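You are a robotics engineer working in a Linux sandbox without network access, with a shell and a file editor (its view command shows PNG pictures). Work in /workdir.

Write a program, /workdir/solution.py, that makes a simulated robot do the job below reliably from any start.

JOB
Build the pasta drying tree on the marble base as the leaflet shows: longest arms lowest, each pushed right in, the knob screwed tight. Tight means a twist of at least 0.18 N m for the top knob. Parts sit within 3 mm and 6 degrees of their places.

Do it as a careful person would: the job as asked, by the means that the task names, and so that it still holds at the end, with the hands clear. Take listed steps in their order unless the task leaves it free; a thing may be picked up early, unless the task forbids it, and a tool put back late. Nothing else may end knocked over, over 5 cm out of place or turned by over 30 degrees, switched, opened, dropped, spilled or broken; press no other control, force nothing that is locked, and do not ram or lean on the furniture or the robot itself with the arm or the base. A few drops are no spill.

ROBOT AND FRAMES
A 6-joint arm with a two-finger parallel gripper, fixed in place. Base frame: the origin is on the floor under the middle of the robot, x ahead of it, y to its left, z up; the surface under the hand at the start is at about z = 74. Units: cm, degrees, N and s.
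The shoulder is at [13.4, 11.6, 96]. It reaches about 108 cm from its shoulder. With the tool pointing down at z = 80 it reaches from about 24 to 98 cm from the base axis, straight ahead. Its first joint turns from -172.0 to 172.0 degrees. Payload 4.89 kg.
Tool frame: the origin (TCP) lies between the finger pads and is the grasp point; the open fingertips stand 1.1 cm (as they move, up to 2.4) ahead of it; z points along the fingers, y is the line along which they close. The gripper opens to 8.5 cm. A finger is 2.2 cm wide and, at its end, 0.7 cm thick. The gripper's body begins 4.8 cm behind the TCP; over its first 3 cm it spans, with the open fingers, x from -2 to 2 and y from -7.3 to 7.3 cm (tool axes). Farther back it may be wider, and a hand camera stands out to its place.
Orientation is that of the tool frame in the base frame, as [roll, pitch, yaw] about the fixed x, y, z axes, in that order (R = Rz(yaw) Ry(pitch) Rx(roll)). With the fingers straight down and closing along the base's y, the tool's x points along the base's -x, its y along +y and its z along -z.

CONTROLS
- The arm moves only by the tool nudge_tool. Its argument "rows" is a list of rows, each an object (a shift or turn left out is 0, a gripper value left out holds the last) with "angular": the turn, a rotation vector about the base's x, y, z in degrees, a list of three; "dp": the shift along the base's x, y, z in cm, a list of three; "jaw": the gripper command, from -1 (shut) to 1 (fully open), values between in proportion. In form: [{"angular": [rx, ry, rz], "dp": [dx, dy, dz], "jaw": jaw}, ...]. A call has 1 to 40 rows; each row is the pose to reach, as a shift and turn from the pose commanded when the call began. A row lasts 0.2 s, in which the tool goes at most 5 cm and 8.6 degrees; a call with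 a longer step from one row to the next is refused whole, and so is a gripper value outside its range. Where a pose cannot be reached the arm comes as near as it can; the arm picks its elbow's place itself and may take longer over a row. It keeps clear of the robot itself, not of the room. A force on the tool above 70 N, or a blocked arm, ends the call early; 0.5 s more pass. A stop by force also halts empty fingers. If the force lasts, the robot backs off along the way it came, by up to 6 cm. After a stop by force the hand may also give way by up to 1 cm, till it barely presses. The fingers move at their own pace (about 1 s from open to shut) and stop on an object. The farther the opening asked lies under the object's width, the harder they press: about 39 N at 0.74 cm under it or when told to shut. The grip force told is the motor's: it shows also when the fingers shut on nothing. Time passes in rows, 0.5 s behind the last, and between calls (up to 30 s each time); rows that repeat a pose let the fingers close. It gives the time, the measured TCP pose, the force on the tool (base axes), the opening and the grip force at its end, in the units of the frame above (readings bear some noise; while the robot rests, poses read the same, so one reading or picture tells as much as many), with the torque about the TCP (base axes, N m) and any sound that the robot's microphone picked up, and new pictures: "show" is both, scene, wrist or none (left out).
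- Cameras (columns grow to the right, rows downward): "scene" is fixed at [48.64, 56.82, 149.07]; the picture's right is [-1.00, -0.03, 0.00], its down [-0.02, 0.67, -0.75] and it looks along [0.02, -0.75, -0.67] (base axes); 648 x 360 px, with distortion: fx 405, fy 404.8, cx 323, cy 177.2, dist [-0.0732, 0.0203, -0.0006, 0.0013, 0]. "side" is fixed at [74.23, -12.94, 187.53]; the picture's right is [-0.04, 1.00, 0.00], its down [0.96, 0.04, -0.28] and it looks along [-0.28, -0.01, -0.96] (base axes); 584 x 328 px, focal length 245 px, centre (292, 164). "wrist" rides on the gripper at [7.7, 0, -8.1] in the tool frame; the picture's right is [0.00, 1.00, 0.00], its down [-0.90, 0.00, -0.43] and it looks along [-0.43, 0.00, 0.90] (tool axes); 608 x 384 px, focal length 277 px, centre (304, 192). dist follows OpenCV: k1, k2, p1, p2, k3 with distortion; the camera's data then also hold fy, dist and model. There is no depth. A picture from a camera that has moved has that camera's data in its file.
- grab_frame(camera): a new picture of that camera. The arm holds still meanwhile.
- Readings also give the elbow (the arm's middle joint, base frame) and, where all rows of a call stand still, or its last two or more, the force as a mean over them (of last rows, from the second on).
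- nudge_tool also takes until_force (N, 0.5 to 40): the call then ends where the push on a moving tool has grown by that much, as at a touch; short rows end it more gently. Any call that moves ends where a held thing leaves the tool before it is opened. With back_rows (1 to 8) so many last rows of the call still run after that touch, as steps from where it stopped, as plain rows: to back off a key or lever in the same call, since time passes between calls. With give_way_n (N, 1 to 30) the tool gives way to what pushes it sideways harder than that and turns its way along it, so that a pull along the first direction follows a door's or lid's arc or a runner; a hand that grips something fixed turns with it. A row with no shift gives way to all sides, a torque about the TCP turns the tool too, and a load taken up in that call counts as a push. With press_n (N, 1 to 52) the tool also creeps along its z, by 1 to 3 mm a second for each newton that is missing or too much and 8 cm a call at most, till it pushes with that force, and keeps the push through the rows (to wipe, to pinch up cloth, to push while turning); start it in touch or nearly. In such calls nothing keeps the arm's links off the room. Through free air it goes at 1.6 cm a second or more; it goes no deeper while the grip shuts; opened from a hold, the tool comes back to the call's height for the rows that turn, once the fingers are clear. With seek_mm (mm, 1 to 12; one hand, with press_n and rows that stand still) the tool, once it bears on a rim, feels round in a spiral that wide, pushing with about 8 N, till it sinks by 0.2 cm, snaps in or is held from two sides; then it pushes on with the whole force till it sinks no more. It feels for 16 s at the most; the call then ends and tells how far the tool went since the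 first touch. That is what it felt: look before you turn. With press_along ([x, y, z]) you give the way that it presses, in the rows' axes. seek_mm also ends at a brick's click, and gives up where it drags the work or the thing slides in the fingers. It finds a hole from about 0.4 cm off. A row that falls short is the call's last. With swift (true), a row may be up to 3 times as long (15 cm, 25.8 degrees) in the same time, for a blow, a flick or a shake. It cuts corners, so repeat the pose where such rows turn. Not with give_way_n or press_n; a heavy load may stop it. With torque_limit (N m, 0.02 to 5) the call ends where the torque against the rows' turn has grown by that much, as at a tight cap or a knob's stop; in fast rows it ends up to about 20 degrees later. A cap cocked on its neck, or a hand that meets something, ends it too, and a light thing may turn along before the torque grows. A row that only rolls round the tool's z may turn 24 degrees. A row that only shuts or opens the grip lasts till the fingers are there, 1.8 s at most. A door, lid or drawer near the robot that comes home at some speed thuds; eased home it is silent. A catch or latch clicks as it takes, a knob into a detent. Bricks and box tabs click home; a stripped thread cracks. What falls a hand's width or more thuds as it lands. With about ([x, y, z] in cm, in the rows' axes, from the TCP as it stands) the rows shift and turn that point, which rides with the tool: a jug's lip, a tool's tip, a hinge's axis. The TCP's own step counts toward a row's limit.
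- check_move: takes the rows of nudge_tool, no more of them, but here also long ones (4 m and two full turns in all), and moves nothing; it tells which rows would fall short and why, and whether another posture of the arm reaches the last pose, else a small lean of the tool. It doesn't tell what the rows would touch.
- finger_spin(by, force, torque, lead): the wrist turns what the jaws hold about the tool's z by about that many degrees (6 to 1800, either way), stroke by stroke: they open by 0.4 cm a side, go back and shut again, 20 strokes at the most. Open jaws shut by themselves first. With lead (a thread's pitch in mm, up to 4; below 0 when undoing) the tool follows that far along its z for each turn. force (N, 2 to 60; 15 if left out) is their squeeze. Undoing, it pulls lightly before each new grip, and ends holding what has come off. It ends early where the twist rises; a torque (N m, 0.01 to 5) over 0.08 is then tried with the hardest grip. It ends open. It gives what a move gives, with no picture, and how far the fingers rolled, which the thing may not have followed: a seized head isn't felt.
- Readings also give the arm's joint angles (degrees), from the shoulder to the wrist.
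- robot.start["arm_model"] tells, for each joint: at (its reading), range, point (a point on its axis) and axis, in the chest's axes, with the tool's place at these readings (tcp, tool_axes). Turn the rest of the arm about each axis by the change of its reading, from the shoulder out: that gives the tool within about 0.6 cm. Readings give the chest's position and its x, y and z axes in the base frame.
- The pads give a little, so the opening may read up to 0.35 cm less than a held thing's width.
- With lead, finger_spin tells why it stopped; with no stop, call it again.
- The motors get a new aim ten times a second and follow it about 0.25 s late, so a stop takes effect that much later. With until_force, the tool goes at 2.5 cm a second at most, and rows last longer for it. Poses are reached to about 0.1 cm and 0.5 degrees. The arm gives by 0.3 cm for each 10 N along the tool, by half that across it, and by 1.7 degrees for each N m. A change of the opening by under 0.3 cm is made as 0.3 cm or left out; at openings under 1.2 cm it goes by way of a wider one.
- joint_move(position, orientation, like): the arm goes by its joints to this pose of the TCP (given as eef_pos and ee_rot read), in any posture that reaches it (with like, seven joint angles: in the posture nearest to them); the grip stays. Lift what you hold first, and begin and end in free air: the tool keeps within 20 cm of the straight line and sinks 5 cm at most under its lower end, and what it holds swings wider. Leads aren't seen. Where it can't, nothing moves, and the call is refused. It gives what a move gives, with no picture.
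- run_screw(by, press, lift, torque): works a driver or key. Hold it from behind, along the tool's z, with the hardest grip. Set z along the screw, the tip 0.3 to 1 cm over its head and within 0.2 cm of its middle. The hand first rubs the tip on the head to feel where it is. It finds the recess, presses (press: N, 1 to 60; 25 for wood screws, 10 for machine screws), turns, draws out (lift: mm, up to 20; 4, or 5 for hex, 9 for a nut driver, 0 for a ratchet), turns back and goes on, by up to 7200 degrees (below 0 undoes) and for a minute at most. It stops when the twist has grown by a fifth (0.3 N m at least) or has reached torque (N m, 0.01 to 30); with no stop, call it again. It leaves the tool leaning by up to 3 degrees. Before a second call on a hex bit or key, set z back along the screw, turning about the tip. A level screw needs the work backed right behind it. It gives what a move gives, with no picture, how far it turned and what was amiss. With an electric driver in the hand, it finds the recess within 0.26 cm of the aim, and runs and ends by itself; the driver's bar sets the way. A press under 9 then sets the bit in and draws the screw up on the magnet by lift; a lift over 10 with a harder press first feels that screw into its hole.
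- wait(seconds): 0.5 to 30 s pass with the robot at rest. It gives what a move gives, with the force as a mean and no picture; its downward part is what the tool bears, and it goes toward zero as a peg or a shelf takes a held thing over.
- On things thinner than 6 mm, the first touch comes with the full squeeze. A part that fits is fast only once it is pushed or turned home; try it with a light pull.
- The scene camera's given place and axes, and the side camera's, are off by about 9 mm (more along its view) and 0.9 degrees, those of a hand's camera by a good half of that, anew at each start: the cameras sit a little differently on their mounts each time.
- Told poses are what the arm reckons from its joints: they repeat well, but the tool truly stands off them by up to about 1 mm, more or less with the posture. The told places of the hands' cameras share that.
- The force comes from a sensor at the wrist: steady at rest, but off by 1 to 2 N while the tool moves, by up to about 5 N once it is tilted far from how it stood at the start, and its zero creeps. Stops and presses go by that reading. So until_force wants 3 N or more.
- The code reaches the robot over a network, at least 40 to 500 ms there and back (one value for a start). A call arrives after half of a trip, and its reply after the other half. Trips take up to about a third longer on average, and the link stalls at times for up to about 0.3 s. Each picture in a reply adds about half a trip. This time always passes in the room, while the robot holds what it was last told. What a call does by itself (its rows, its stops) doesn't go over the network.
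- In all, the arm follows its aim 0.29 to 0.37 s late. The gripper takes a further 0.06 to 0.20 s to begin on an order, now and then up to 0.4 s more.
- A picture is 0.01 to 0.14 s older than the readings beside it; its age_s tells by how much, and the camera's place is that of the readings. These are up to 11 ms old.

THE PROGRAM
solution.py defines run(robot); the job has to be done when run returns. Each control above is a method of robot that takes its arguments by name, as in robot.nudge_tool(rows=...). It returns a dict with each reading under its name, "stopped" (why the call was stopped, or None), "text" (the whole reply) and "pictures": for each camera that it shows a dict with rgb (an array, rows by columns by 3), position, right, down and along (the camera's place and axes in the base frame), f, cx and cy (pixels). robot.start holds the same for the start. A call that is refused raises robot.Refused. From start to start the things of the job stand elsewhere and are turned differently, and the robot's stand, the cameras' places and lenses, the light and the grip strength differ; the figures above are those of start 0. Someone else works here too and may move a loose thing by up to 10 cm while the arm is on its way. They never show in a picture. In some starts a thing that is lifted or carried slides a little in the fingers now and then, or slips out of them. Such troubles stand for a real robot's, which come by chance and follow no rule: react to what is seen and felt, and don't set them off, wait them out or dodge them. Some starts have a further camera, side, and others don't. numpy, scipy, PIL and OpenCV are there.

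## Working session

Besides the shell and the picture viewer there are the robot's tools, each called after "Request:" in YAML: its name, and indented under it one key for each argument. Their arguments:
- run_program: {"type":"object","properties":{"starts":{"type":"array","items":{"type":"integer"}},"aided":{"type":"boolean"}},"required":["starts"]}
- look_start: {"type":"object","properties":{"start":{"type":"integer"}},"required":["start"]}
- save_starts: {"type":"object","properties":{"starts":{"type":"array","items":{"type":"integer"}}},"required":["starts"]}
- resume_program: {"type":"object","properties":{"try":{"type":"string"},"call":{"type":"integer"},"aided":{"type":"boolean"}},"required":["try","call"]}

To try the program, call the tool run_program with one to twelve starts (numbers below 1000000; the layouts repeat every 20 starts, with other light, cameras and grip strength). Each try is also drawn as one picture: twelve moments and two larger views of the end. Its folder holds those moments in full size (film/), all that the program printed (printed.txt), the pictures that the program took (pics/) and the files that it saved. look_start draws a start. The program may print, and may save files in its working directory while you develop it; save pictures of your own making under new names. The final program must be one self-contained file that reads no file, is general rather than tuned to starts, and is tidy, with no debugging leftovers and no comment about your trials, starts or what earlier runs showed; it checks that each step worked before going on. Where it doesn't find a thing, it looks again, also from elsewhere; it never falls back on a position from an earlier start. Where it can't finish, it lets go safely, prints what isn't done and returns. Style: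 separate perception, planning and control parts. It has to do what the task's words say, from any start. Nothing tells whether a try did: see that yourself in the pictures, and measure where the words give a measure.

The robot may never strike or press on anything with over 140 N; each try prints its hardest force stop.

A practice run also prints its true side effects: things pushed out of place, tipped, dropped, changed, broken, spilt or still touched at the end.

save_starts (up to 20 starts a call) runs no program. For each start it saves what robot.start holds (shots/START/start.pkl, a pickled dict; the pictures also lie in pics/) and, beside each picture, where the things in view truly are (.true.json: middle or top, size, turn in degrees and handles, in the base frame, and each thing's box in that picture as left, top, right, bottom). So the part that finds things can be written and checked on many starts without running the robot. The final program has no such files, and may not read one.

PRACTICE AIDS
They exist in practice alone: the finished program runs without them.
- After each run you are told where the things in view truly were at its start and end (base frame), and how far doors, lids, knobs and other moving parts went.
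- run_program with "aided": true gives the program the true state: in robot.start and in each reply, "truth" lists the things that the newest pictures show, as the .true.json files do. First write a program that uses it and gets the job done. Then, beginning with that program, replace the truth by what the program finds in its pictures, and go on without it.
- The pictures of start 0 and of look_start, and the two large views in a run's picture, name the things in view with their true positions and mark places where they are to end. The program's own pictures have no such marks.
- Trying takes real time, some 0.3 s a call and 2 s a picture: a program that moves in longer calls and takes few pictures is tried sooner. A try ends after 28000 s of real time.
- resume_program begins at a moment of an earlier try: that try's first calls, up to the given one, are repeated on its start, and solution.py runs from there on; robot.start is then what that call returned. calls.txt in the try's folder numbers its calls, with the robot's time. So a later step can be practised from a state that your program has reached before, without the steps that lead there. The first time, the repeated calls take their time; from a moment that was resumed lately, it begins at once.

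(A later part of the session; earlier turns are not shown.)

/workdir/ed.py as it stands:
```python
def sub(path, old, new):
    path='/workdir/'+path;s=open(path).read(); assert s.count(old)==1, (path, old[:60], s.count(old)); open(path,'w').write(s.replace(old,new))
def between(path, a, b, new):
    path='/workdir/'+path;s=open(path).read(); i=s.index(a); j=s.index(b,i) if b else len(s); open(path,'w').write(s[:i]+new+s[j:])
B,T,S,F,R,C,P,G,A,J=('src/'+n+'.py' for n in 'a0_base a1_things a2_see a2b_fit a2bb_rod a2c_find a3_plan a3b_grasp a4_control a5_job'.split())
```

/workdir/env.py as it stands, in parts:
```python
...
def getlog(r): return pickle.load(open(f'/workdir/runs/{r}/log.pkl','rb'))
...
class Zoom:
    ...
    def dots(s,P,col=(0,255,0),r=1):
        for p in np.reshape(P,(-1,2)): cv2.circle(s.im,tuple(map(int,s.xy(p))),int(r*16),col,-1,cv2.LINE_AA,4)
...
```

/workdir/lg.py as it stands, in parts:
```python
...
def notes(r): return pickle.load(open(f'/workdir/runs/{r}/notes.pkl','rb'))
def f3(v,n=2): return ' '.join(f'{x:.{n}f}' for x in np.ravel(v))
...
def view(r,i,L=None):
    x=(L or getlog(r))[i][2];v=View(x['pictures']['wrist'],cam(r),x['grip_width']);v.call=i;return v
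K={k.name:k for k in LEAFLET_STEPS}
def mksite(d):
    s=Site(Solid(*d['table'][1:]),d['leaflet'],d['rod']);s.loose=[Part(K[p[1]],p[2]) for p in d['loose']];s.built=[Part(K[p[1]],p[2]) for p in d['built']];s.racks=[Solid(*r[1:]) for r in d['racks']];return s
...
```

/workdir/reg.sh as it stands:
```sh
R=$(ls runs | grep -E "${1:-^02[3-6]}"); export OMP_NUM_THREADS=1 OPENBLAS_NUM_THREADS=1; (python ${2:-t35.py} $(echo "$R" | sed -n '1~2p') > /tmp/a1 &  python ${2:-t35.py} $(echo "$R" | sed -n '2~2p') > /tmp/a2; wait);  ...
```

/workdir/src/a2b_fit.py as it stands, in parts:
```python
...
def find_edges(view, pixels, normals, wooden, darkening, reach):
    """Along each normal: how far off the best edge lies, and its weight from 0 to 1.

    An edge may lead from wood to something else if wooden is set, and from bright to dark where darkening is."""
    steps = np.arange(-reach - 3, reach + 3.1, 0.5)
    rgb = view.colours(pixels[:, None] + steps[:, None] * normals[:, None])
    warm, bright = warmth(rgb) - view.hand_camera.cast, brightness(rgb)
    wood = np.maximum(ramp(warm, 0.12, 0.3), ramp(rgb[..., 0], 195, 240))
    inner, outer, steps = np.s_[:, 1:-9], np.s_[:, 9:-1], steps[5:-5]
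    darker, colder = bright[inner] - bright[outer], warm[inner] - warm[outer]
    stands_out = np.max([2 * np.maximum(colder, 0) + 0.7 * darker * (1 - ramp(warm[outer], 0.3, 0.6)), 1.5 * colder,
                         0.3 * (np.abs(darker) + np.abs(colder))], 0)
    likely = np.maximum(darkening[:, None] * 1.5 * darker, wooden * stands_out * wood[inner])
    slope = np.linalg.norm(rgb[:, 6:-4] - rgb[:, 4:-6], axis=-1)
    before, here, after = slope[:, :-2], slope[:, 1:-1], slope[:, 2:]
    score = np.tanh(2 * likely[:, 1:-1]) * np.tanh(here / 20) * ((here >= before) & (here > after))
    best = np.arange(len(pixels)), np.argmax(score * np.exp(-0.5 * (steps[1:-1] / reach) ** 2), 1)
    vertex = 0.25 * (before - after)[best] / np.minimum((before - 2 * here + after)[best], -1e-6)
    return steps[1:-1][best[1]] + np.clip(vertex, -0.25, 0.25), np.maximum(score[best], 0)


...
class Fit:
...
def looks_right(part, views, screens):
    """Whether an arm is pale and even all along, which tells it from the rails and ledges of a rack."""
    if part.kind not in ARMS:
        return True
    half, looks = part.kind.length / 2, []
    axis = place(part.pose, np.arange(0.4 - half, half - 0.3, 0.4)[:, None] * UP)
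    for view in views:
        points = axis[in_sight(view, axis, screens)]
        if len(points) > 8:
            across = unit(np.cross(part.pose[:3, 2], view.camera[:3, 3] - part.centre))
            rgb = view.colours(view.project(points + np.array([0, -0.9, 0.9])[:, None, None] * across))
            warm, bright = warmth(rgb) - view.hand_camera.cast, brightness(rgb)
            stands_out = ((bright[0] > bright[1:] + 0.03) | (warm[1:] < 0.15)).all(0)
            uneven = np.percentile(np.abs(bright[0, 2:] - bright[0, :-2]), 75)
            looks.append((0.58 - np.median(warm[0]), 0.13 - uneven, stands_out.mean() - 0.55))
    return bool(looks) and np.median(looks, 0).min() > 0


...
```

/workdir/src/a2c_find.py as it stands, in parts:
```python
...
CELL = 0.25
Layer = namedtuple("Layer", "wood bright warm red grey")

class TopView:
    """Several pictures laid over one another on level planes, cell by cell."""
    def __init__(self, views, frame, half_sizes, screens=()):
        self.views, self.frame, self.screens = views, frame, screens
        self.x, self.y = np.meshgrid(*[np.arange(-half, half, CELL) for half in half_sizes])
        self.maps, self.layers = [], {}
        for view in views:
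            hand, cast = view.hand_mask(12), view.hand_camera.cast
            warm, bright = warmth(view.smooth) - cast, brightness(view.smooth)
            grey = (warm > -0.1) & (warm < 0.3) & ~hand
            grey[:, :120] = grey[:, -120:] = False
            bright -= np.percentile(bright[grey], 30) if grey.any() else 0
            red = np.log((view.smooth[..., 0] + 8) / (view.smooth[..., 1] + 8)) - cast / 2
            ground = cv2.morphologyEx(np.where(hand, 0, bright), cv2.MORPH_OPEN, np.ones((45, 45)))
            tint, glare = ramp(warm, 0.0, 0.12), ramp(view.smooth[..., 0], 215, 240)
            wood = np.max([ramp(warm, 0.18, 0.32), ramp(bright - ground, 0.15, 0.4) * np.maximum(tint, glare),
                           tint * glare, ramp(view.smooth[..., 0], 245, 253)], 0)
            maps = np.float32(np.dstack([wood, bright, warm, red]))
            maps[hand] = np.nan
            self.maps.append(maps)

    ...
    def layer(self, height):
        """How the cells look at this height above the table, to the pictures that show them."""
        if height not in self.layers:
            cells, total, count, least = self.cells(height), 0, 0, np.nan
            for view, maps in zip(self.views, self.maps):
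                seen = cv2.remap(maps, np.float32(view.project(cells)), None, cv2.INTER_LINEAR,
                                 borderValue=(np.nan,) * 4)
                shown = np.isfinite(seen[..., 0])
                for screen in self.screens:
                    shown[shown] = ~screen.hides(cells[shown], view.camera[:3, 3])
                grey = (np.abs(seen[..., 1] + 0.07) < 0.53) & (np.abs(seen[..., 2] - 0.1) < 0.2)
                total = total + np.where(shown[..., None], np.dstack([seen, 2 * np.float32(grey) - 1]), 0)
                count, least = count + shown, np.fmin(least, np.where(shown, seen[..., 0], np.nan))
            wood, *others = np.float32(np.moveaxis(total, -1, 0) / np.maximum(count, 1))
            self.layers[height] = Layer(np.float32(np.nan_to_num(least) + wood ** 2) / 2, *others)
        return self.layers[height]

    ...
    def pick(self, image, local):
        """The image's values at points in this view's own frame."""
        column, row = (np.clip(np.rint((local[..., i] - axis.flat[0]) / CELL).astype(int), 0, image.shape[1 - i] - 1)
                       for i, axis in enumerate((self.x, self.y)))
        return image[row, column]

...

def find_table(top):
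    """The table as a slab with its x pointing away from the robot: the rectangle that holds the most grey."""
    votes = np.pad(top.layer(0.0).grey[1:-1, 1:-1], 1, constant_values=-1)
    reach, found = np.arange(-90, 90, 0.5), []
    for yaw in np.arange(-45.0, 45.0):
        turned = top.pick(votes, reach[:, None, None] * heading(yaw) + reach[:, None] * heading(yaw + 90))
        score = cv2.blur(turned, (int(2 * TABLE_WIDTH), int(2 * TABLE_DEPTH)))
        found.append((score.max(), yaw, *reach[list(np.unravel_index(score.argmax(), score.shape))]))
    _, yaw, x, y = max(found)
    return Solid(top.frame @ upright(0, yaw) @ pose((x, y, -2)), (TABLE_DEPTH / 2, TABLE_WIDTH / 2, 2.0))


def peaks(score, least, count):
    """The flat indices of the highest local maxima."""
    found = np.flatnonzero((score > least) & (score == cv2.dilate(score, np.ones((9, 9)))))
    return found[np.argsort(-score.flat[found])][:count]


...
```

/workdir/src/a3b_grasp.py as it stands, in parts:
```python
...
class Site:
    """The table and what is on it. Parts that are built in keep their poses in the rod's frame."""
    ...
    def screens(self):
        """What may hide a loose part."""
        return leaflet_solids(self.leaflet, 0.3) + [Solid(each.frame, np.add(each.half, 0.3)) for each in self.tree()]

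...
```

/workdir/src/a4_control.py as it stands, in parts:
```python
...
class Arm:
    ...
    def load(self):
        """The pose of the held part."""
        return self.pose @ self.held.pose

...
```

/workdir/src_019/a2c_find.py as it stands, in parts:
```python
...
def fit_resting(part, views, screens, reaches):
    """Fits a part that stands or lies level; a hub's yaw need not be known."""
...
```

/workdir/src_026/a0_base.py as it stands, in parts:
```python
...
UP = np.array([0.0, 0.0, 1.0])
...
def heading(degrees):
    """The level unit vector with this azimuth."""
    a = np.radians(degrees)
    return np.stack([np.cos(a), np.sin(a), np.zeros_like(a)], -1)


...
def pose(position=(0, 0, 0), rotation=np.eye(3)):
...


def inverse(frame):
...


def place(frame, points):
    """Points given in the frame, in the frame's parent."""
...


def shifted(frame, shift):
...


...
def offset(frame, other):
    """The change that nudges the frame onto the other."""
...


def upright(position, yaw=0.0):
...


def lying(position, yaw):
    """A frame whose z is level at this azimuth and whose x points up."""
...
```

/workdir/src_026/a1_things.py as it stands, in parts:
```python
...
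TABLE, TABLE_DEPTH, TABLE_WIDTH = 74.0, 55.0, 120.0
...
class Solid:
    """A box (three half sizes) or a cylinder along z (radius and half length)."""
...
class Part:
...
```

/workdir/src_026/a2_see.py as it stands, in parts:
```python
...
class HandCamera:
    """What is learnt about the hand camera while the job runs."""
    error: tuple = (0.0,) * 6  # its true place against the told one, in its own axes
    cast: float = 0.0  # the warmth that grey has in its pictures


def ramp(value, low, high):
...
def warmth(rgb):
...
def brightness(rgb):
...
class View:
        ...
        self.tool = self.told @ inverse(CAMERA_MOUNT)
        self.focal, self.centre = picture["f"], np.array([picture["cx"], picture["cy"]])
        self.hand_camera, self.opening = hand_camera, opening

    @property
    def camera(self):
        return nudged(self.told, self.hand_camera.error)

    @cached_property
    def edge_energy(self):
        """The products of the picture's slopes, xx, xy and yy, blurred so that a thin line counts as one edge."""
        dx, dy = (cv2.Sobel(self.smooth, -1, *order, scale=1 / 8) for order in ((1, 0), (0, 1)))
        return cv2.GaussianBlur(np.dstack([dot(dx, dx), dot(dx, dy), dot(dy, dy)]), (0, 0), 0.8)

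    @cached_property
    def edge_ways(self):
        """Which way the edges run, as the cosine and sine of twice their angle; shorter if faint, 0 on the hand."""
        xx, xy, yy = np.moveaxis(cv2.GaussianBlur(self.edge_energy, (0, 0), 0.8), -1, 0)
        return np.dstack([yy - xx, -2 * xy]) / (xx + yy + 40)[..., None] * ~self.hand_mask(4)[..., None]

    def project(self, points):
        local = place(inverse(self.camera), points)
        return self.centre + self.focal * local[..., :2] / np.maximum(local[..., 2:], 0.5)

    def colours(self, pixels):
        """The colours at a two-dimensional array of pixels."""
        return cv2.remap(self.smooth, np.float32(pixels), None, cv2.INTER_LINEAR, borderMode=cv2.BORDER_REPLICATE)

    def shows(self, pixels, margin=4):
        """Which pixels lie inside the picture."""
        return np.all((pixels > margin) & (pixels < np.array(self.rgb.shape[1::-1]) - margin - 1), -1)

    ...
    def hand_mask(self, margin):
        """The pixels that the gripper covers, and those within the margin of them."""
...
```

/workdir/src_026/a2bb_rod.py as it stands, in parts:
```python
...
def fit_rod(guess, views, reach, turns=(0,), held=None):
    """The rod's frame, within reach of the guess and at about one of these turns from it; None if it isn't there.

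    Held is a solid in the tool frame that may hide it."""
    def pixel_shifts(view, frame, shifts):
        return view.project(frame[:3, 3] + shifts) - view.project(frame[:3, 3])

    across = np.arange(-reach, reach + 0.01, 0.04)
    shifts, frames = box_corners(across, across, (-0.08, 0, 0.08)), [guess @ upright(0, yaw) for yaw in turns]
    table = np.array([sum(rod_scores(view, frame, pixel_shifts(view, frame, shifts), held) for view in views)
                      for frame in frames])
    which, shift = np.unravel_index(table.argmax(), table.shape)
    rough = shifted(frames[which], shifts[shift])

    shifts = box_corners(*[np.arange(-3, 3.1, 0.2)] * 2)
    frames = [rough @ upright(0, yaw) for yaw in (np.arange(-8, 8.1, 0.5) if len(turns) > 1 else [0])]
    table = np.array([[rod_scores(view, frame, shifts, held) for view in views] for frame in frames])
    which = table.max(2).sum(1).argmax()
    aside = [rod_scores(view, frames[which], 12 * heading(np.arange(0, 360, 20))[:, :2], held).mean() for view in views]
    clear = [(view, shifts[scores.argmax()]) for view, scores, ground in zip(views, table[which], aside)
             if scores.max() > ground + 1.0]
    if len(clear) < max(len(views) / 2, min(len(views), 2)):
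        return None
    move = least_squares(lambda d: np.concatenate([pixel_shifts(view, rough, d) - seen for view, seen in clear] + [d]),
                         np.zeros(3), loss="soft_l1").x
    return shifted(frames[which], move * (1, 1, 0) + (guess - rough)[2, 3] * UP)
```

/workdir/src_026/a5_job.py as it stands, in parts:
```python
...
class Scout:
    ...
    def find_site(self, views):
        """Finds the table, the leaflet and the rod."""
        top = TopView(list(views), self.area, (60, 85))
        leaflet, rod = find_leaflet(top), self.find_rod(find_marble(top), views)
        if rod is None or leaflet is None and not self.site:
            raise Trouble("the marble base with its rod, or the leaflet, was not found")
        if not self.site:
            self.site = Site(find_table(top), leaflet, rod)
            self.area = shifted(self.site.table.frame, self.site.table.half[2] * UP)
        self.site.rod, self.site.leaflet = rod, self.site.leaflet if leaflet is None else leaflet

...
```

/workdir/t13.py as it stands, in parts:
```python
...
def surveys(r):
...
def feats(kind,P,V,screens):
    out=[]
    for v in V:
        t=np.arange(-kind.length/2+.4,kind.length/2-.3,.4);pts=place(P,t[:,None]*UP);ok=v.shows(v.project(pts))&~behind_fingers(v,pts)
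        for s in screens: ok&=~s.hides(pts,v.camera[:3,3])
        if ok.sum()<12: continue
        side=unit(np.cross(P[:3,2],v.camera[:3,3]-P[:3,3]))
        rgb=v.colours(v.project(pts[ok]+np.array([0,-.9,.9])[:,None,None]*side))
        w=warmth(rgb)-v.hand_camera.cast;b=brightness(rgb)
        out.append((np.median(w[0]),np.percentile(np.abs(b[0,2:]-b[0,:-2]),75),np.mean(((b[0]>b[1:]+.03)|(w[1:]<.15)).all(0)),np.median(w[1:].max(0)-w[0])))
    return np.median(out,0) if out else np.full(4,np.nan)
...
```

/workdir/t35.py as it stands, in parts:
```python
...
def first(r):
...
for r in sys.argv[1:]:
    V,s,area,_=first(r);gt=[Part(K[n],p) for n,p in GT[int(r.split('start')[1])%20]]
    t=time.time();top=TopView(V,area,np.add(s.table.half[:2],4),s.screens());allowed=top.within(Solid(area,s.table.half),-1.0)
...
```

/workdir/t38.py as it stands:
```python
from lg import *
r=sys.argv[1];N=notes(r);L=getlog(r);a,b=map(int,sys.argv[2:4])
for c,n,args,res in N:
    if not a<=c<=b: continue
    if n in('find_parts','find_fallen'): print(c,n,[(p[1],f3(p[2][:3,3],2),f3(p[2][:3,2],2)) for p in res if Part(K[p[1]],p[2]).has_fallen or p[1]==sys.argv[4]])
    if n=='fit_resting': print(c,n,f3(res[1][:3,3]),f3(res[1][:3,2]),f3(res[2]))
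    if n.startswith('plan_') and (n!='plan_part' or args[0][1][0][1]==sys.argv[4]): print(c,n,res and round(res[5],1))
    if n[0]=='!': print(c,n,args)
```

```bash
cd /workdir && cat > t40.py <<'E'
from t13 import *
ims=[]
for r in sys.argv[1:]:
    c,V,s,area,found=next(surveys(r));N=notes(r);L=getlog(r)
    good=[x for x in os.listdir('runs') if x[:3] in('023','024') and int(x.split('start')[1])%20==int(r.split('start')[1])%20][0]
    g=next(x[3]['site'] for x in notes(good) if x[1]=='>take_stock')
    print(r,'cast %.2f'%V[0].hand_camera.cast,'err',f3(V[0].hand_camera.error),'table',f3(offset(g['table'][1],s.table.frame),1),'leaflet',f3(offset(g['leaflet'],s.leaflet),1),'rod',f3(offset(g['rod'],s.rod),2))
    print('  greys',f3([np.median(warmth(v.smooth[60:230:4,200:400:4])) for v in V[:8]]),[int(np.median(v.rgb[60:230,200:400,1])) for v in V[:8]])
    top=TopView(V,area,(45,70));l=top.layer(0.0)
    im=np.dstack([l.wood,l.grey/2+.5,ramp(l.bright,-1,1)]);ims.append(np.hstack([np.uint8(255*np.clip(x,0,1)).T[::-1] for x in (l.wood,l.grey/2+.5)]))
cv2.imwrite('v/a.png',np.vstack(ims))
r=sys.argv[1:];cv2.imwrite('v/b.png',np.vstack([np.hstack([cv2.resize(v.rgb,None,fx=.55,fy=.55,interpolation=cv2.INTER_AREA) for v in next(surveys(x))[1][:8:2]]) for x in r])[...,::-1])
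E
python t40.py 032_start423 032_start409 032_start493
```

```text
032_start423 cast 0.03 err -0.10 -0.35 -0.03 -0.41 -0.15 -0.67 table 5.2 -3.1 0.0 0.0 0.0 -33.5 leaflet 0.0 0.3 0.0 0.0 0.0 -2.0 rod -0.01 0.06 0.00 0.00 0.00 0.00
  greys 0.10 0.10 0.02 0.02 -0.05 0.01 0.04 -0.08 [79, 104, 160, 76, 91, 105, 112, 94]
032_start409 cast 0.08 err -0.04 -0.46 -0.27 0.15 -0.21 0.04 table 0.5 -0.1 0.0 0.0 0.0 0.4 leaflet 0.1 -0.1 0.0 0.0 0.0 0.4 rod 5.76 -3.97 0.00 0.00 0.00 7.50
  greys 0.04 0.06 0.03 0.04 0.04 0.10 0.17 0.20 [94, 103, 75, 86, 58, 55, 119, 85]
032_start493 cast 0.02 err 0.48 0.20 0.18 0.34 -0.14 0.28 table 37.6 65.3 0.0 0.0 0.0 -36.2 leaflet -0.2 0.4 0.0 0.0 0.0 -1.2 rod 0.02 -0.01 0.00 0.00 0.00 0.50
  greys 0.04 0.04 0.03 0.03 0.01 0.01 0.00 -0.01 [130, 131, 134, 118, 153, 149, 173, 172]
```

View /workdir/v/a.png

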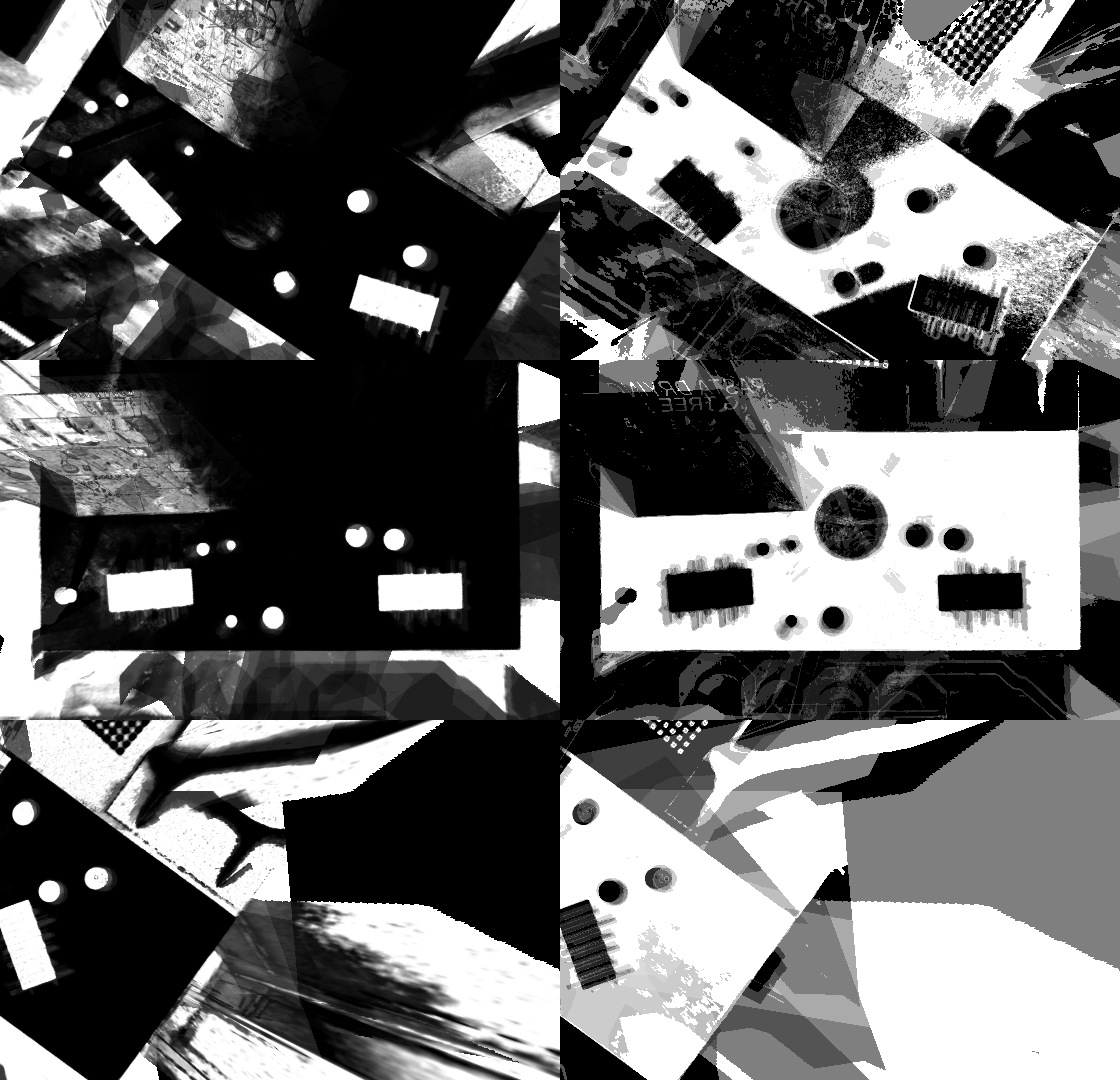

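View /workdir/v/b.png

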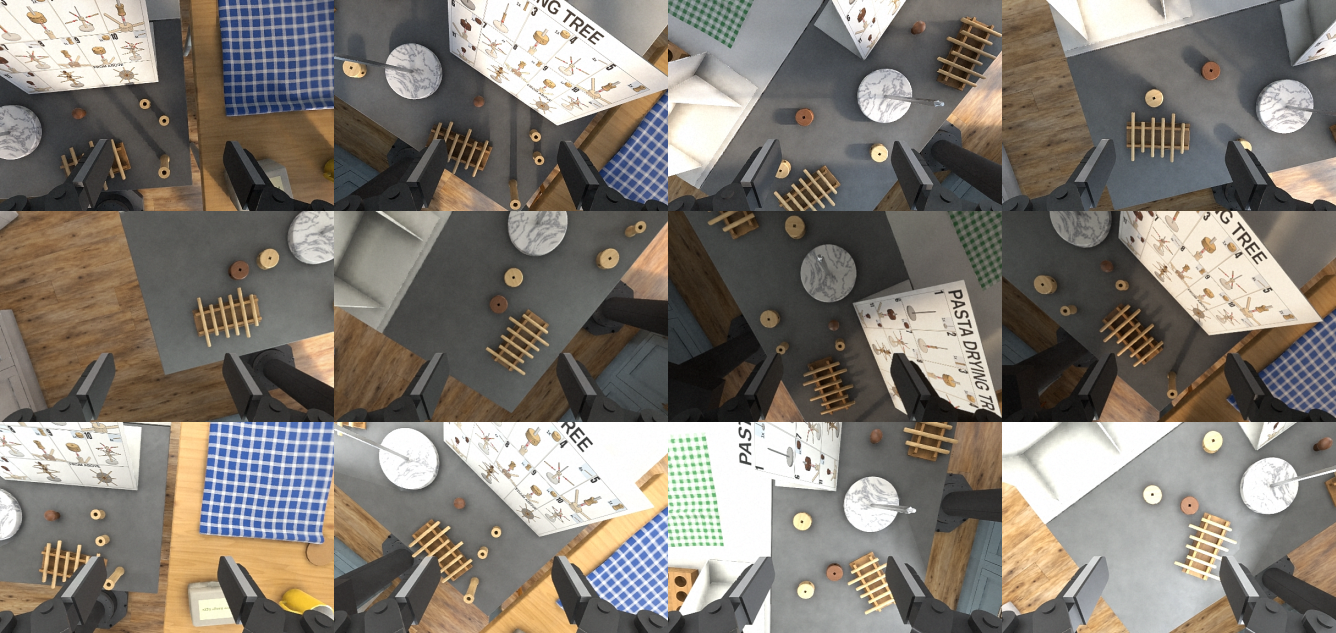

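```bash
cd /workdir && cat > t41.py <<'E'
from lg import *
for r in sorted(os.listdir('runs')):
    if r[:3] in('023','024') and int(r[-3:])<220:
        N=notes(r);s=next(x[3]['site'] for x in N if x[1]=='>take_stock');a=next(x[3]['area'] for x in N if x[1]=='>explore');T=s['table'][1]
        print(r[-2:],'table in area',f3(offset(a,T)[[0,1,5]],0),'| marble in table',f3(offset(T,s['rod'])[:2],0),'| leaflet',f3(offset(T,s['leaflet'])[[0,1,5]],0))
E
python t41.py;  python lg.py 032_start409 165 170; python lg.py 032_start429 52 57; python t38.py 032_start459 30 340 'short arm' | grep -v plan_ | tail -5
```

```text
00 table in area 14 7 -10 | marble in table -5 3 | leaflet 5 -34 -1
01 table in area 12 7 -4 | marble in table -9 7 | leaflet 5 -28 -0
02 table in area 16 -3 -16 | marble in table -6 8 | leaflet 3 -25 -3
03 table in area 0 1 0 | marble in table -6 -4 | leaflet 6 -31 1
04 table in area 5 -10 -21 | marble in table -9 0 | leaflet 5 -28 2
05 table in area 7 0 -16 | marble in table -15 -7 | leaflet 7 -30 0
06 table in area 0 -1 -2 | marble in table -16 -3 | leaflet 6 -26 -0
07 table in area 8 4 -3 | marble in table -11 -3 | leaflet 6 -34 2
08 table in area 10 9 -3 | marble in table -12 -6 | leaflet 8 -32 3
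09 table in area 7 4 -3 | marble in table -3 3 | leaflet 7 -30 -1
10 table in area 10 11 3 | marble in table -13 -7 | leaflet 6 -30 0
11 table in area 1 0 -13 | marble in table -10 4 | leaflet 4 -27 5
12 table in area 3 4 -10 | marble in table -12 -3 | leaflet 6 -24 2
13 table in area 3 15 6 | marble in table -4 -6 | leaflet 7 -31 0
14 table in area -1 5 -10 | marble in table -11 3 | leaflet 7 -30 0
15 table in area -5 -8 -17 | marble in table -4 8 | leaflet 7 -34 -1
16 table in area 6 0 -5 | marble in table -8 1 | leaflet 7 -31 1
17 table in area -4 9 -11 | marble in table -8 -4 | leaflet 7 -34 2
18 table in area -0 3 -3 | marble in table -4 -2 | leaflet 7 -32 -1
19 table in area 11 -7 -11 | marble in table -12 8 | leaflet 5 -27 -4
165 394s 5r[0.0 0.0 6.0]  @ 73.14 -30.24 82.35 F -0.4 0.1 -0.6 w5.55 
166 396s 6r[-6.8 -6.7 17.3]  @ 66.29 -36.96 99.70 F -1.0 0.1 -0.7 w5.55 
167 396s look @ 66.29 -36.97 99.70 F -0.9 0.1 -1.0 w5.55 
168 398s 3r[-7.7 -2.1 0.0]  @ 58.64 -39.06 99.72 F -0.8 0.5 -0.6 w5.55 
169 398s look @ 58.62 -39.07 99.70 F -0.5 0.6 -0.5 w5.55 
    fit_held pale hub 0.05 -0.00 -0.04 0.02 -0.07 1.15
    fit_rod None
    !slide_down the rod is not where it was
170 404s 24r[-51.7 -28.5 -14.8]  @ 6.87 -67.64 84.88 F 0.8 0.1 -2.2 w5.55 
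52 125s 5r[0.0 0.0 6.0]  @ 13.39 -70.24 86.07 F -1.5 -1.7 -0.2 w2.19 
53 130s 18r[47.6 38.9 13.6]  @ 60.97 -31.39 99.65 F -2.1 -1.2 -1.5 w2.19 
54 131s look @ 60.98 -31.38 99.69 F -2.1 -1.6 -1.5 w2.19 
55 132s 3r[-7.6 -2.6 0.0]  @ 53.44 -33.97 99.67 F -1.4 -1.7 -1.4 w2.19 
56 133s look @ 53.45 -33.98 99.67 F -1.5 -1.8 -1.4 w2.19 
    fit_held long sleeve 0.09 -0.01 -0.03 0.08 -0.18 -0.00
    fit_rod None
    !slide_down the rod is not where it was
57 137s 14r[-46.5 -31.8 -3.6]  @ 6.94 -65.82 96.09 F -0.6 -1.8 0.3 w2.19 
277 fit_resting 27.67 -69.34 75.78 -0.00 0.00 1.00 nan 0.83 0.71
296 fit_resting 71.70 -47.38 75.08 -0.00 -0.00 1.00 nan 1.00 0.73
317 fit_resting 31.84 -52.32 76.08 0.76 -0.65 0.00 0.72 0.92 nan
335 fit_resting 27.80 -56.62 73.07 0.76 -0.65 -0.01 0.73 0.42 nan
335 !take the short arm is not where it was
```

```bash
cd /workdir && python - <<'E'
from ed import *
between(C,"def find_table","def peaks",'''def find_table(top, rod):
    """The table as a slab with its x pointing away from the robot: the best rectangle of edges round the rod."""
    layer, reach, found = top.layer(0.0), np.arange(-90, 90, 0.5), []
    looks = np.dstack([layer.bright, 2 * layer.warm])
    middle = place(inverse(top.frame), rod[:3, 3]) * (1, 1, 0)
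    for yaw in np.arange(-45.0, 45.0):
        turned = top.pick(looks, middle + reach[:, None, None] * heading(yaw) + reach[:, None] * heading(yaw + 90))
        score = (pair_of_edges(turned, TABLE_DEPTH, TABLE_WIDTH)
                 + pair_of_edges(turned.transpose(1, 0, 2), TABLE_WIDTH, TABLE_DEPTH).T)
        score[np.hypot(reach, reach[:, None]) > TABLE_DEPTH / 2] = 0
        found.append((score.max(), yaw, *reach[list(np.unravel_index(score.argmax(), score.shape))]))
    _, yaw, x, y = max(found)
    return Solid(top.frame @ upright(middle, yaw) @ pose((x, y, -2)), (TABLE_DEPTH / 2, TABLE_WIDTH / 2, 2.0))


''')
sub(C,"def find_table",'''def pair_of_edges(image, apart, length):
    """How well two edges run along the rows, with a plain stretch inside each, round each half-centimetre cell."""
    step = cv2.blur(np.roll(image, 1, 0) - np.roll(image, -1, 0), (15, 1))
    edges = cv2.blur(np.minimum(np.linalg.norm(step, axis=-1), 0.25), (int(2 * length), 1))
    return sum(np.roll(edges, side * int(apart), 0) - np.roll(edges, side * int(apart - 4), 0) / 2 for side in (1, -1))


def find_table''')
sub(C,'"wood bright warm red grey"','"wood bright warm red"')
between(C,"                grey = (np.abs(seen","                count, least =","""                total = total + np.where(shown[..., None], seen, 0)
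""")
sub(J,"Site(find_table(top), leaflet, rod)","Site(find_table(top, rod), leaflet, rod)")
E
cat > t42.py <<'E'
from t13 import *
for r in sys.argv[1:]:
    c,V,s,area,found=next(surveys(r));N=notes(r);a=next(x[3]['area'] for x in N if x[1]=='>explore')
    good=[x for x in sorted(os.listdir('runs')) if x[:3] in('023','024') and int(x.split('start')[1])%20==int(r.split('start')[1])%20][0]
    g=next(x[3]['site'] for x in notes(good) if x[1]=='>take_stock')
    top=TopView(V[:8],a,(60,85));t=time.time();T=find_table(top,s.rod)
    print(r[-3:]+':'+f3(offset(g['table'][1],T.frame)[[0,1,5]],0).replace(' ',','),end='  ',flush=True)
E
bash reg.sh '^0(2[3-6]|32)' t42.py
```

```text
200:0,0,1  202:0,-0,1  204:-1,0,0  206:-1,0,0  208:0,-0,1  210:-0,-0,0  212:0,0,0  214:0,0,0  216:-0,-0,0  218:-0,0,0  222:0,-0,1  300:0,0,1  303:-0,-0,-0  306:-1,0,-0  311:-0,-0,-0  320:0,0,1  325:-0,-0,1  329:-0,-0,0  325:-0,-0,1  412:-0,-0,1  423:-1,-0,-0  429:-0,-1,0  473:0,-1,1  493:0,-1,-0  
201:-0,0,0  203:-0,-0,0  205:-0,-1,0  207:-0,-0,0  209:-0,-1,0  211:-0,-0,0  213:0,-1,0  215:0,-0,0  217:-0,-0,0  219:0,-1,1  225:-0,-0,0  301:-0,-0,0  304:-1,0,-0  308:-0,-0,1  313:0,-1,0  322:0,-0,1  327:0,-0,0  334:0,-0,0  409:-0,0,0  415:-0,-0,0  424:-0,0,-0  459:-0,-0,1  480:1,-0,1  498:-0,0,0  
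```

```bash
cd /workdir && sed -i 's|> TABLE_DEPTH / 2\] = 0|> 32] = 0|' src/a2c_find.py && cat > t43.py <<'E'
from t13 import *
r='032_start409';ims=[];GT=pickle.load(open('gt.pkl','rb'))
SV=list(surveys(r))
c,V,s,area,found=SV[0]
for n,P in GT[9]:
    if not any(np.linalg.norm(p.centre-P[:3,3])<1 for p in found) or n=='long arm':
        f=fit_resting(Part(K[n],P),V,s.screens(),(4,3,2));print(c,n,f3(P[:3,3],1),f3(f.support),looks_right(Part(K[n],f.pose),V,s.screens()),f3(feats(K[n],f.pose,V,s.screens())) if 'arm' in n else '')
P=lying((36.1,-65.5,74.5),30);kind=LONG_ARM
for c,V,s,area,found in SV[2:9]:
    f=fit_resting(Part(kind,P),V,s.screens(),(4,3,2));print(c,f3(f.pose[:3,3],1),f3(f.support),looks_right(Part(kind,f.pose),V,s.screens()),f3(feats(kind,f.pose,V,s.screens())))
p=P[:3,3];ok=[v for v in V if 60<v.project(p)[0]<550 and 60<v.project(p)[1]<330]
ims=[Zoom(v,v.project(p),152,96,2).im for v in (ok*4)[:4]]
rows=[np.hstack(ims)]
for r,calls in (('032_start409',(167,169,218,220)),('032_start429',(54,56)*2)):
    L=getlog(r);N=notes(r);row=[]
    for i in calls:
        a=next(x[2] for x in N if x[1]=='fit_rod' and x[0]>=i);v=view(r,i,L);z=Zoom(v,v.project(a[0][0][:3,3]),152,96,2);z.dots(v.project(a[0][0][:3,3]));row.append(z.im)
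    rows.append(np.hstack(row))
cv2.imwrite('v/a.png',np.vstack(rows)[...,::-1])
E
python t43.py
```

```text
64 long arm 31.4 -54.9 76.1 0.90 0.95 nan True 0.54 0.06 0.99 0.19
64 long arm 71.3 -13.2 76.1 0.99 0.97 nan True 0.39 0.04 1.00 0.12
64 long arm 26.6 -59.1 76.1 0.87 0.96 nan True 0.55 0.05 0.97 0.18
64 long arm 80.6 -4.3 76.1 0.95 1.00 nan True 0.36 0.05 1.00 0.13
64 short arm 24.1 -61.2 76.1 0.77 0.97 nan False 0.59 0.07 0.92 0.28
64 medium arm 21.7 -63.3 76.1 0.81 1.00 nan False 0.59 0.06 0.78 0.19
193 36.0 -65.4 74.5 1.00 0.93 nan False 0.60 0.06 1.00 -0.34
210 36.0 -65.4 74.5 1.00 0.98 nan False 0.60 0.05 1.00 -0.35
244 36.0 -65.4 74.5 1.00 0.95 nan False 0.60 0.05 1.00 -0.34
261 36.0 -65.4 74.5 1.00 0.95 nan False 0.61 0.05 1.00 -0.40
351 36.0 -65.4 74.5 1.00 0.88 nan True 0.57 0.06 1.00 -0.31
368 36.0 -65.4 74.5 1.00 0.89 nan False 0.60 0.06 1.00 -0.38
385 36.0 -65.4 74.5 1.00 0.93 nan True 0.56 0.05 1.00 -0.33
```

View /workdir/v/a.png

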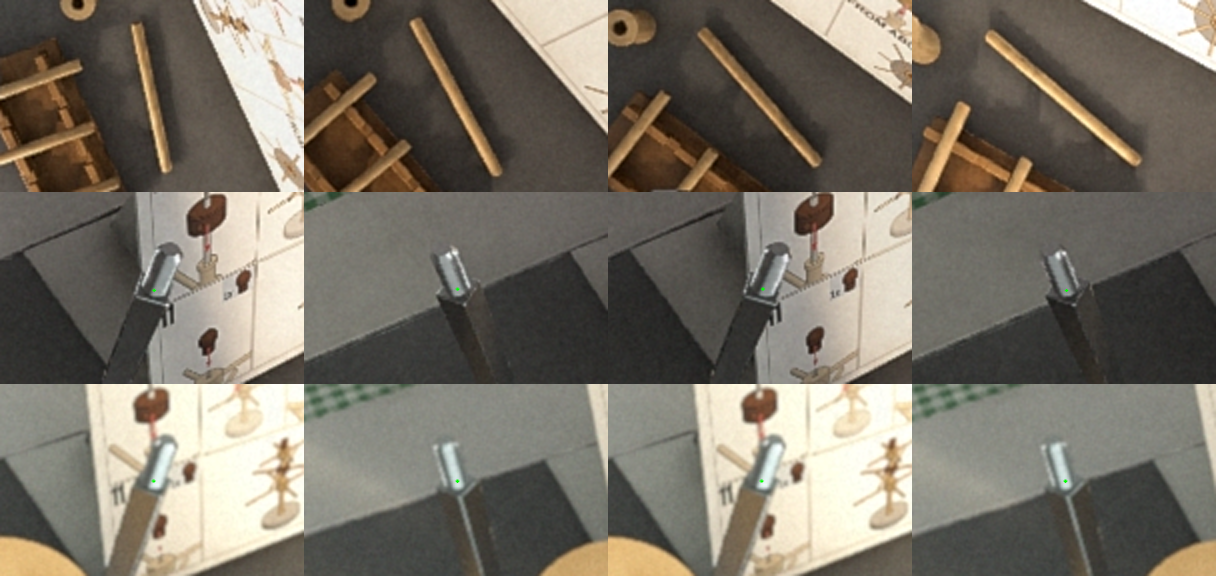

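```bash
cd /workdir && cat > t44.py <<'E'
from lg import *
import env
src=open('src/a2bb_rod.py').read().replace("    clear = [","    globals()['_M']=[(sc.max(),g,*shifts[sc.argmax()]) for sc,g in zip(table[which],aside)]\n    clear = [")
exec(src,env.__dict__);rng=np.random.default_rng(0)
for r in sys.argv[1:]:
    L=getlog(r)
    for c,n,a,res in notes(r):
        if n=='fit_rod' and a[1].get('held'):
            V=[view(r,x[1],L) for x in a[0][1]];h=Solid(*a[1]['held'][1:]);out=[]
            for d in ((0,0,0),heading(rng.uniform(0,360))*1.3,heading(rng.uniform(0,360))*4):
                env.fit_rod(shifted(a[0][0],np.array(d)),V,.5,held=h);out+=list(np.ravel(env._M))
            print(r[-3:],c,f3(out))
E
bash reg.sh '^0(24|32)' t44.py > /tmp/rod; python - <<'E'
import numpy as np
D=np.loadtxt('/tmp/rod');X=D[:,2:].reshape(-1,3,2,4);c=X[...,0]-X[...,1];np.set_printoptions(precision=2,suppress=True,linewidth=150)
for n,f in (('min',c.min(2)),('max',c.max(2)),('sum',c.sum(2))):
    print(n,'true',np.sort(f[:,0])[:8],'false',np.sort(f[:,1:].ravel())[::-1][:10])
o=np.argsort(c[:,0].min(1))[:8];print(np.c_[D[o,:2],X[o,0].reshape(-1,8)]);print(len(D))
E
```

```text
min true [0.9  0.94 0.94 1.   1.04 1.1  1.11 1.13] false [1.44 1.13 1.11 1.08 0.99 0.93 0.92 0.92 0.9  0.86]
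max true [1.13 1.59 1.6  1.66 1.67 1.71 1.71 1.73] false [2.17 2.   1.92 1.86 1.84 1.78 1.73 1.69 1.69 1.68]
sum true [2.24 2.53 2.73 2.75 2.79 2.8  2.88 2.92] false [3.07 2.74 2.55 2.4  2.35 2.33 2.32 2.31 2.19 2.17]
[[409.   220.     3.3    1.4    0.     0.     1.83   0.93   0.2   -0.2 ]
 [409.   169.     3.39   1.41   0.4   -0.4    1.99   1.05  -0.2    0.6 ]
 [429.    56.     3.44   1.85   0.2   -0.2    2.09   1.15   1.4    0.2 ]
 [429.    90.     3.65   1.92  -0.6    0.     2.22   1.22   0.6    0.  ]
 [473.   298.     3.08   1.37   0.6   -3.     2.6    1.56  -0.6    0.  ]
 [212.    90.     3.83   1.29   0.     0.4    3.42   2.32  -0.8   -1.  ]
 [429.   333.     2.57   1.44  -0.2   -1.6    2.37   1.26  -0.2    3.  ]
 [480.   401.     2.45   0.7   -0.2   -0.8    2.06   0.93  -0.4   -0.2 ]]
151
```

```bash
cd /workdir && python - <<'E'
from ed import *
sub(S,'''    @cached_property
    def edge_energy''','''    @cached_property
    def cast(self):
        """The warmth that grey has round each pixel; the colour of the light differs from place to place."""
        small = self.smooth[::4, ::4]
        warm = warmth(small) - self.hand_camera.cast
        grey = np.float32((warm < 0.35) & (small[..., 0] < 190) & ~self.hand_mask(12)[::4, ::4])
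        total, share = (cv2.GaussianBlur(each, (0, 0), 8) for each in (warm * grey, grey))
        return self.hand_camera.cast + cv2.resize(total / (share + 0.05), self.rgb.shape[1::-1])

    @cached_property
    def edge_energy''')
between(S,"    def colours","    def shows",'''    def colours(self, pixels):
        """The colours at a two-dimensional array of pixels, and how much warmer than grey they are."""
        rgb, cast = (cv2.remap(image, np.float32(pixels), None, cv2.INTER_LINEAR, borderMode=cv2.BORDER_REPLICATE)
                     for image in (self.smooth, self.cast))
        return rgb, warmth(rgb) - cast

''')
sub(S,"the warmth that grey has in its pictures","the warmth that grey mostly has in its pictures")
sub(F,'''    rgb = view.colours(pixels[:, None] + steps[:, None] * normals[:, None])
    warm, bright = warmth(rgb) - view.hand_camera.cast, brightness(rgb)
''','''    rgb, warm = view.colours(pixels[:, None] + steps[:, None] * normals[:, None])
    bright = brightness(rgb)
''')
sub(F,'''            rgb = view.colours(view.project(points + np.array([0, -0.9, 0.9])[:, None, None] * across))
            warm, bright = warmth(rgb) - view.hand_camera.cast, brightness(rgb)
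''','''            rgb, warm = view.colours(view.project(points + np.array([0, -0.9, 0.9])[:, None, None] * across))
            bright = brightness(rgb)
''')
sub(C,"hand, cast = view.hand_mask(12), view.hand_camera.cast","hand, cast = view.hand_mask(12), view.cast")
sub(R,"""    clear = [(view, shifts[scores.argmax()]) for view, scores, ground in zip(views, table[which], aside)
             if scores.max() > ground + 1.0]""","""    contrast = 0.6 + 0.5 * ramp(np.linalg.norm((rough - guess)[:2, 3]), 0.15, 0.4)  # more, where it is a surprise
    clear = [(view, shifts[scores.argmax()]) for view, scores, ground in zip(views, table[which], aside)
             if scores.max() > ground + contrast]""")
sub('t13.py',"""        rgb=v.colours(v.project(pts[ok]+np.array([0,-.9,.9])[:,None,None]*side))
        w=warmth(rgb)-v.hand_camera.cast;b""","""        rgb,w=v.colours(v.project(pts[ok]+np.array([0,-.9,.9])[:,None,None]*side))
        b""")
sub('t35.py',"    V,s,area,_=first(r);","    V,s,area,_=first(r);s.table=find_table(TopView(V[:8],next(x[3]['area'] for x in notes(r) if x[1]=='>explore'),(60,85)),s.rod);area=shifted(s.table.frame,2*UP);")
E
python t43.py | head -9; cat > t45.py <<'E'
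# replay of the close-up fits
from lg import *
def un(x,r,L):
    if isinstance(x,dict): return mksite(x) if 'rod' in x else {k:un(y,r,L) for k,y in x.items()}
    if isinstance(x,tuple) and isinstance(x[0],str):
        if x[0]=='View': return view(r,x[1],L)
        if x[0]=='Part': return Part(K[x[1]],x[2])
        if x[0]=='Solid': return Solid(*x[1:])
        if x[0]=='Fit': return Fit(*x[1:])
    if isinstance(x,(list,tuple)): return [un(y,r,L) for y in x]
    return K[x] if isinstance(x,str) else x
if __name__=='__main__':
  for r in sys.argv[1:]:
    L=getlog(r);st={}
    for c,n,a,res in notes(r):
        if n in('fit_resting','fit_held','fit_hub','fit_on_rod','fit_in_socket','fit_rod') and c<460:
            A,kw=un(a[0],r,L),un(a[1],r,L);old=un(res,r,L)
            if isinstance(A[0],Site): A[1]=next((b for b in A[0].built if np.allclose(b.pose,A[1].pose)),A[1])
            new=globals()[n](*A,**kw)
            if old is None or new is None:
                if (old is None)!=(new is None): print(r[-3:],c,n,'now',new is not None)
                continue
            o=offset(getattr(old,'pose',old),getattr(new,'pose',new));d=np.linalg.norm(o[:3]);ds=new.outer-old.outer if isinstance(old,Fit) else 0
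            st.setdefault(n,[]).append((d,ds))
            if d>.1 or ds<-.12: print(r[-3:],c,n,f3(o),f3(getattr(old,'support',[])),'->',f3(getattr(new,'support',[])))
    print(r[-3:],{n[4:]:f3(np.mean(v,0)) for n,v in st.items()},flush=True)
E
time bash reg.sh '^032' t45.py
```

```text
64 long arm 31.4 -54.9 76.1 0.90 0.96 nan True 0.48 0.06 0.99 0.19
64 long arm 71.3 -13.2 76.1 0.99 0.97 nan True 0.39 0.04 1.00 0.12
64 long arm 26.6 -59.1 76.1 0.87 0.96 nan True 0.46 0.05 0.97 0.18
64 long arm 80.6 -4.3 76.1 0.96 1.00 nan True 0.38 0.05 1.00 0.13
64 short arm 24.1 -61.2 76.1 0.76 0.97 nan True 0.49 0.07 0.92 0.28
64 medium arm 21.7 -63.3 76.1 0.81 1.00 nan True 0.49 0.06 0.84 0.19
193 36.0 -65.4 74.5 1.00 0.95 nan True 0.49 0.06 1.00 -0.34
210 36.0 -65.4 74.5 1.00 0.97 nan True 0.50 0.05 1.00 -0.35
244 36.0 -65.4 74.5 1.00 0.95 nan True 0.49 0.05 1.00 -0.34Traceback (most recent call last):
  File "/workdir/t45.py", line 19, in <module>
    new=globals()[n](*A,**kw)
  File "/workdir/src/a2bb_rod.py", line 40, in fit_rod
    shifts, frames = box_corners(across, across, (-0.08, 0, 0.08)), [guess @ upright(0, yaw) for yaw in turns]
                                                                                                        ^^^^^
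TypeError: 'NoneType' object is not iterable
Traceback (most recent call last):
  File "/workdir/t45.py", line 19, in <module>
    new=globals()[n](*A,**kw)
  File "/workdir/src/a2bb_rod.py", line 40, in fit_rod
    shifts, frames = box_corners(across, across, (-0.08, 0, 0.08)), [guess @ upright(0, yaw) for yaw in turns]
                                                                                                        ^^^^^
TypeError: 'NoneType' object is not iterable

real	0m0.520s
user	0m0.741s
sys	0m0.200s
```

```bash
cd /workdir && sed -i "s/ and c<460:/ and c<460 and (n!='fit_rod' or a[1]):/" t45.py && time bash reg.sh '^032' t45.py | cut -c1-200; bash reg.sh '^0(2[3-6]|32)' t35.py > /tmp/after; awk '{print $2,$3}' /tmp/after | sort | uniq -c; grep -v '19 19' /tmp/after; grep -v 'free -' /tmp/after; sed 's/.*19 | [a-z ]*m\([0-9.]*\) [^|]*| [a-z ]*m\([0-9.]*\) .*/\1 \2/' /tmp/after | sort | head -4; sed 's/.*19 | [a-z ]*m\([0-9.]*\) [^|]*| [a-z ]*m\([0-9.]*\) .*/\2/' /tmp/after | sort | head -3
```

```text
325 266 fit_hub -0.00 0.00 0.00 0.00 0.00 -0.06 nan 0.80 0.92 -> nan 0.59 0.92
325 {'resting': '0.00 0.00', 'held': '0.00 0.00', 'rod': '0.00 0.00', 'on_rod': '0.00 0.00', 'hub': '0.00 -0.02', 'in_socket': '0.00 0.00'}
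409 169 fit_rod now True
409 220 fit_rod now True
409 {'resting': '0.00 -0.00', 'held': '0.00 0.00', 'rod': '0.00 0.00', 'on_rod': '0.00 -0.00', 'hub': '0.00 -0.00', 'in_socket': '0.00 -0.00'}
412 212 fit_on_rod 0.00 0.00 0.02 -0.00 -0.00 -0.43 nan 0.76 0.96 -> nan 0.58 0.88
412 285 fit_in_socket 0.02 0.01 -0.30 0.17 -0.05 -0.00 0.84 0.82 nan -> 0.68 0.00 nan
412 {'resting': '0.00 0.00', 'held': '0.00 0.00', 'rod': '0.00 0.00', 'on_rod': '0.00 -0.03', 'hub': '0.00 -0.03', 'in_socket': '0.01 -0.03'}
415 {'resting': '0.00 -0.00', 'held': '0.00 0.00', 'rod': '0.00 0.00', 'on_rod': '0.01 -0.01', 'hub': '0.00 -0.02', 'in_socket': '0.00 -0.00'}
423 {'resting': '0.00 0.00', 'held': '0.00 0.00', 'rod': '0.00 0.00', 'on_rod': '0.00 0.00', 'hub': '0.00 0.00', 'in_socket': '0.00 0.00'}
424 197 fit_on_rod 0.00 -0.00 0.00 -0.00 0.00 0.03 nan 0.81 1.00 -> nan 0.65 1.00
424 264 fit_hub 0.00 -0.00 -0.00 0.01 -0.02 0.05 nan 0.93 0.98 -> nan 0.74 0.98
424 {'resting': '0.00 0.00', 'held': '0.00 0.00', 'rod': '0.00 0.00', 'on_rod': '0.00 -0.03', 'hub': '0.00 -0.03', 'in_socket': '0.00 0.01'}
429 56 fit_rod now True
429 {'resting': '0.00 -0.00', 'held': '0.00 0.00', 'rod': '0.00 0.00', 'on_rod': '0.00 -0.00', 'hub': '0.00 -0.01', 'in_socket': '0.00 -0.00'}
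459 231 fit_hub 0.02 0.01 0.08 -0.02 0.02 0.72 nan 0.61 0.69 -> nan 0.47 0.62
459 269 fit_hub 0.02 0.01 0.02 -0.02 0.01 0.46 nan 0.63 0.73 -> nan 0.47 0.70
459 {'resting': '0.00 0.00', 'held': '0.01 0.00', 'rod': '0.00 0.00', 'on_rod': '0.00 -0.02', 'hub': '0.01 -0.05', 'in_socket': '0.01 0.00'}
473 196 fit_on_rod 0.00 -0.00 -0.00 0.00 -0.00 0.00 nan 0.98 nan -> nan 0.86 nan
473 {'resting': '0.00 0.00', 'held': '0.00 0.00', 'rod': '0.00 0.00', 'on_rod': '0.00 -0.02', 'hub': '0.00 -0.02', 'in_socket': '0.00 0.00'}
480 {'resting': '0.00 0.00', 'held': '0.00 0.00', 'rod': '0.00 0.00', 'on_rod': '0.00 0.00', 'hub': '0.00 -0.01', 'in_socket': '0.00 -0.00'}
493 {'resting': '0.00 0.00', 'held': '0.00 0.00'}
498 238 fit_hub -0.01 0.01 0.02 -0.01 -0.01 0.03 nan 0.84 0.85 -> nan 0.69 0.82
498 275 fit_hub -0.03 0.00 0.04 -0.00 -0.08 -0.23 nan 0.94 0.79 -> nan 0.67 0.72
498 88 fit_in_socket 0.11 -0.00 0.22 0.13 -1.04 0.10 0.80 0.62 nan -> 0.81 0.45 nan
498 {'resting': '0.00 0.00', 'held': '0.00 0.00', 'rod': '0.00 0.00', 'on_rod': '0.00 -0.00', 'hub': '0.01 -0.04', 'in_socket': '0.01 -0.00'}
      1 18 18
     47 19 19
306 18 18 | short a m0.00 s0.00 o0.00 | knob m1.37 s0.96 o0.89 | F medium  m1.08 s0.84 o0.66 | free -
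300 19 19 | long ar m1.13 s0.97 o0.65 | long sl m1.36 s0.75 o0.97 | F short a m1.17 s0.91 o0.72 | free short s m0.86 s0.66 o0.51
322 19 19 | short a m1.25 s0.95 o0.77 | long sl m1.40 s0.84 o0.95 | F medium  m1.19 s0.84 o0.77 | free knob m0.76 s0.40 o0.56
1.13 1.36
1.15 1.18
1.18 1.36
1.18 1.36
1.18
1.31
1.31
real	0m25.623s
user	0m46.695s
sys	0m0.545s
```

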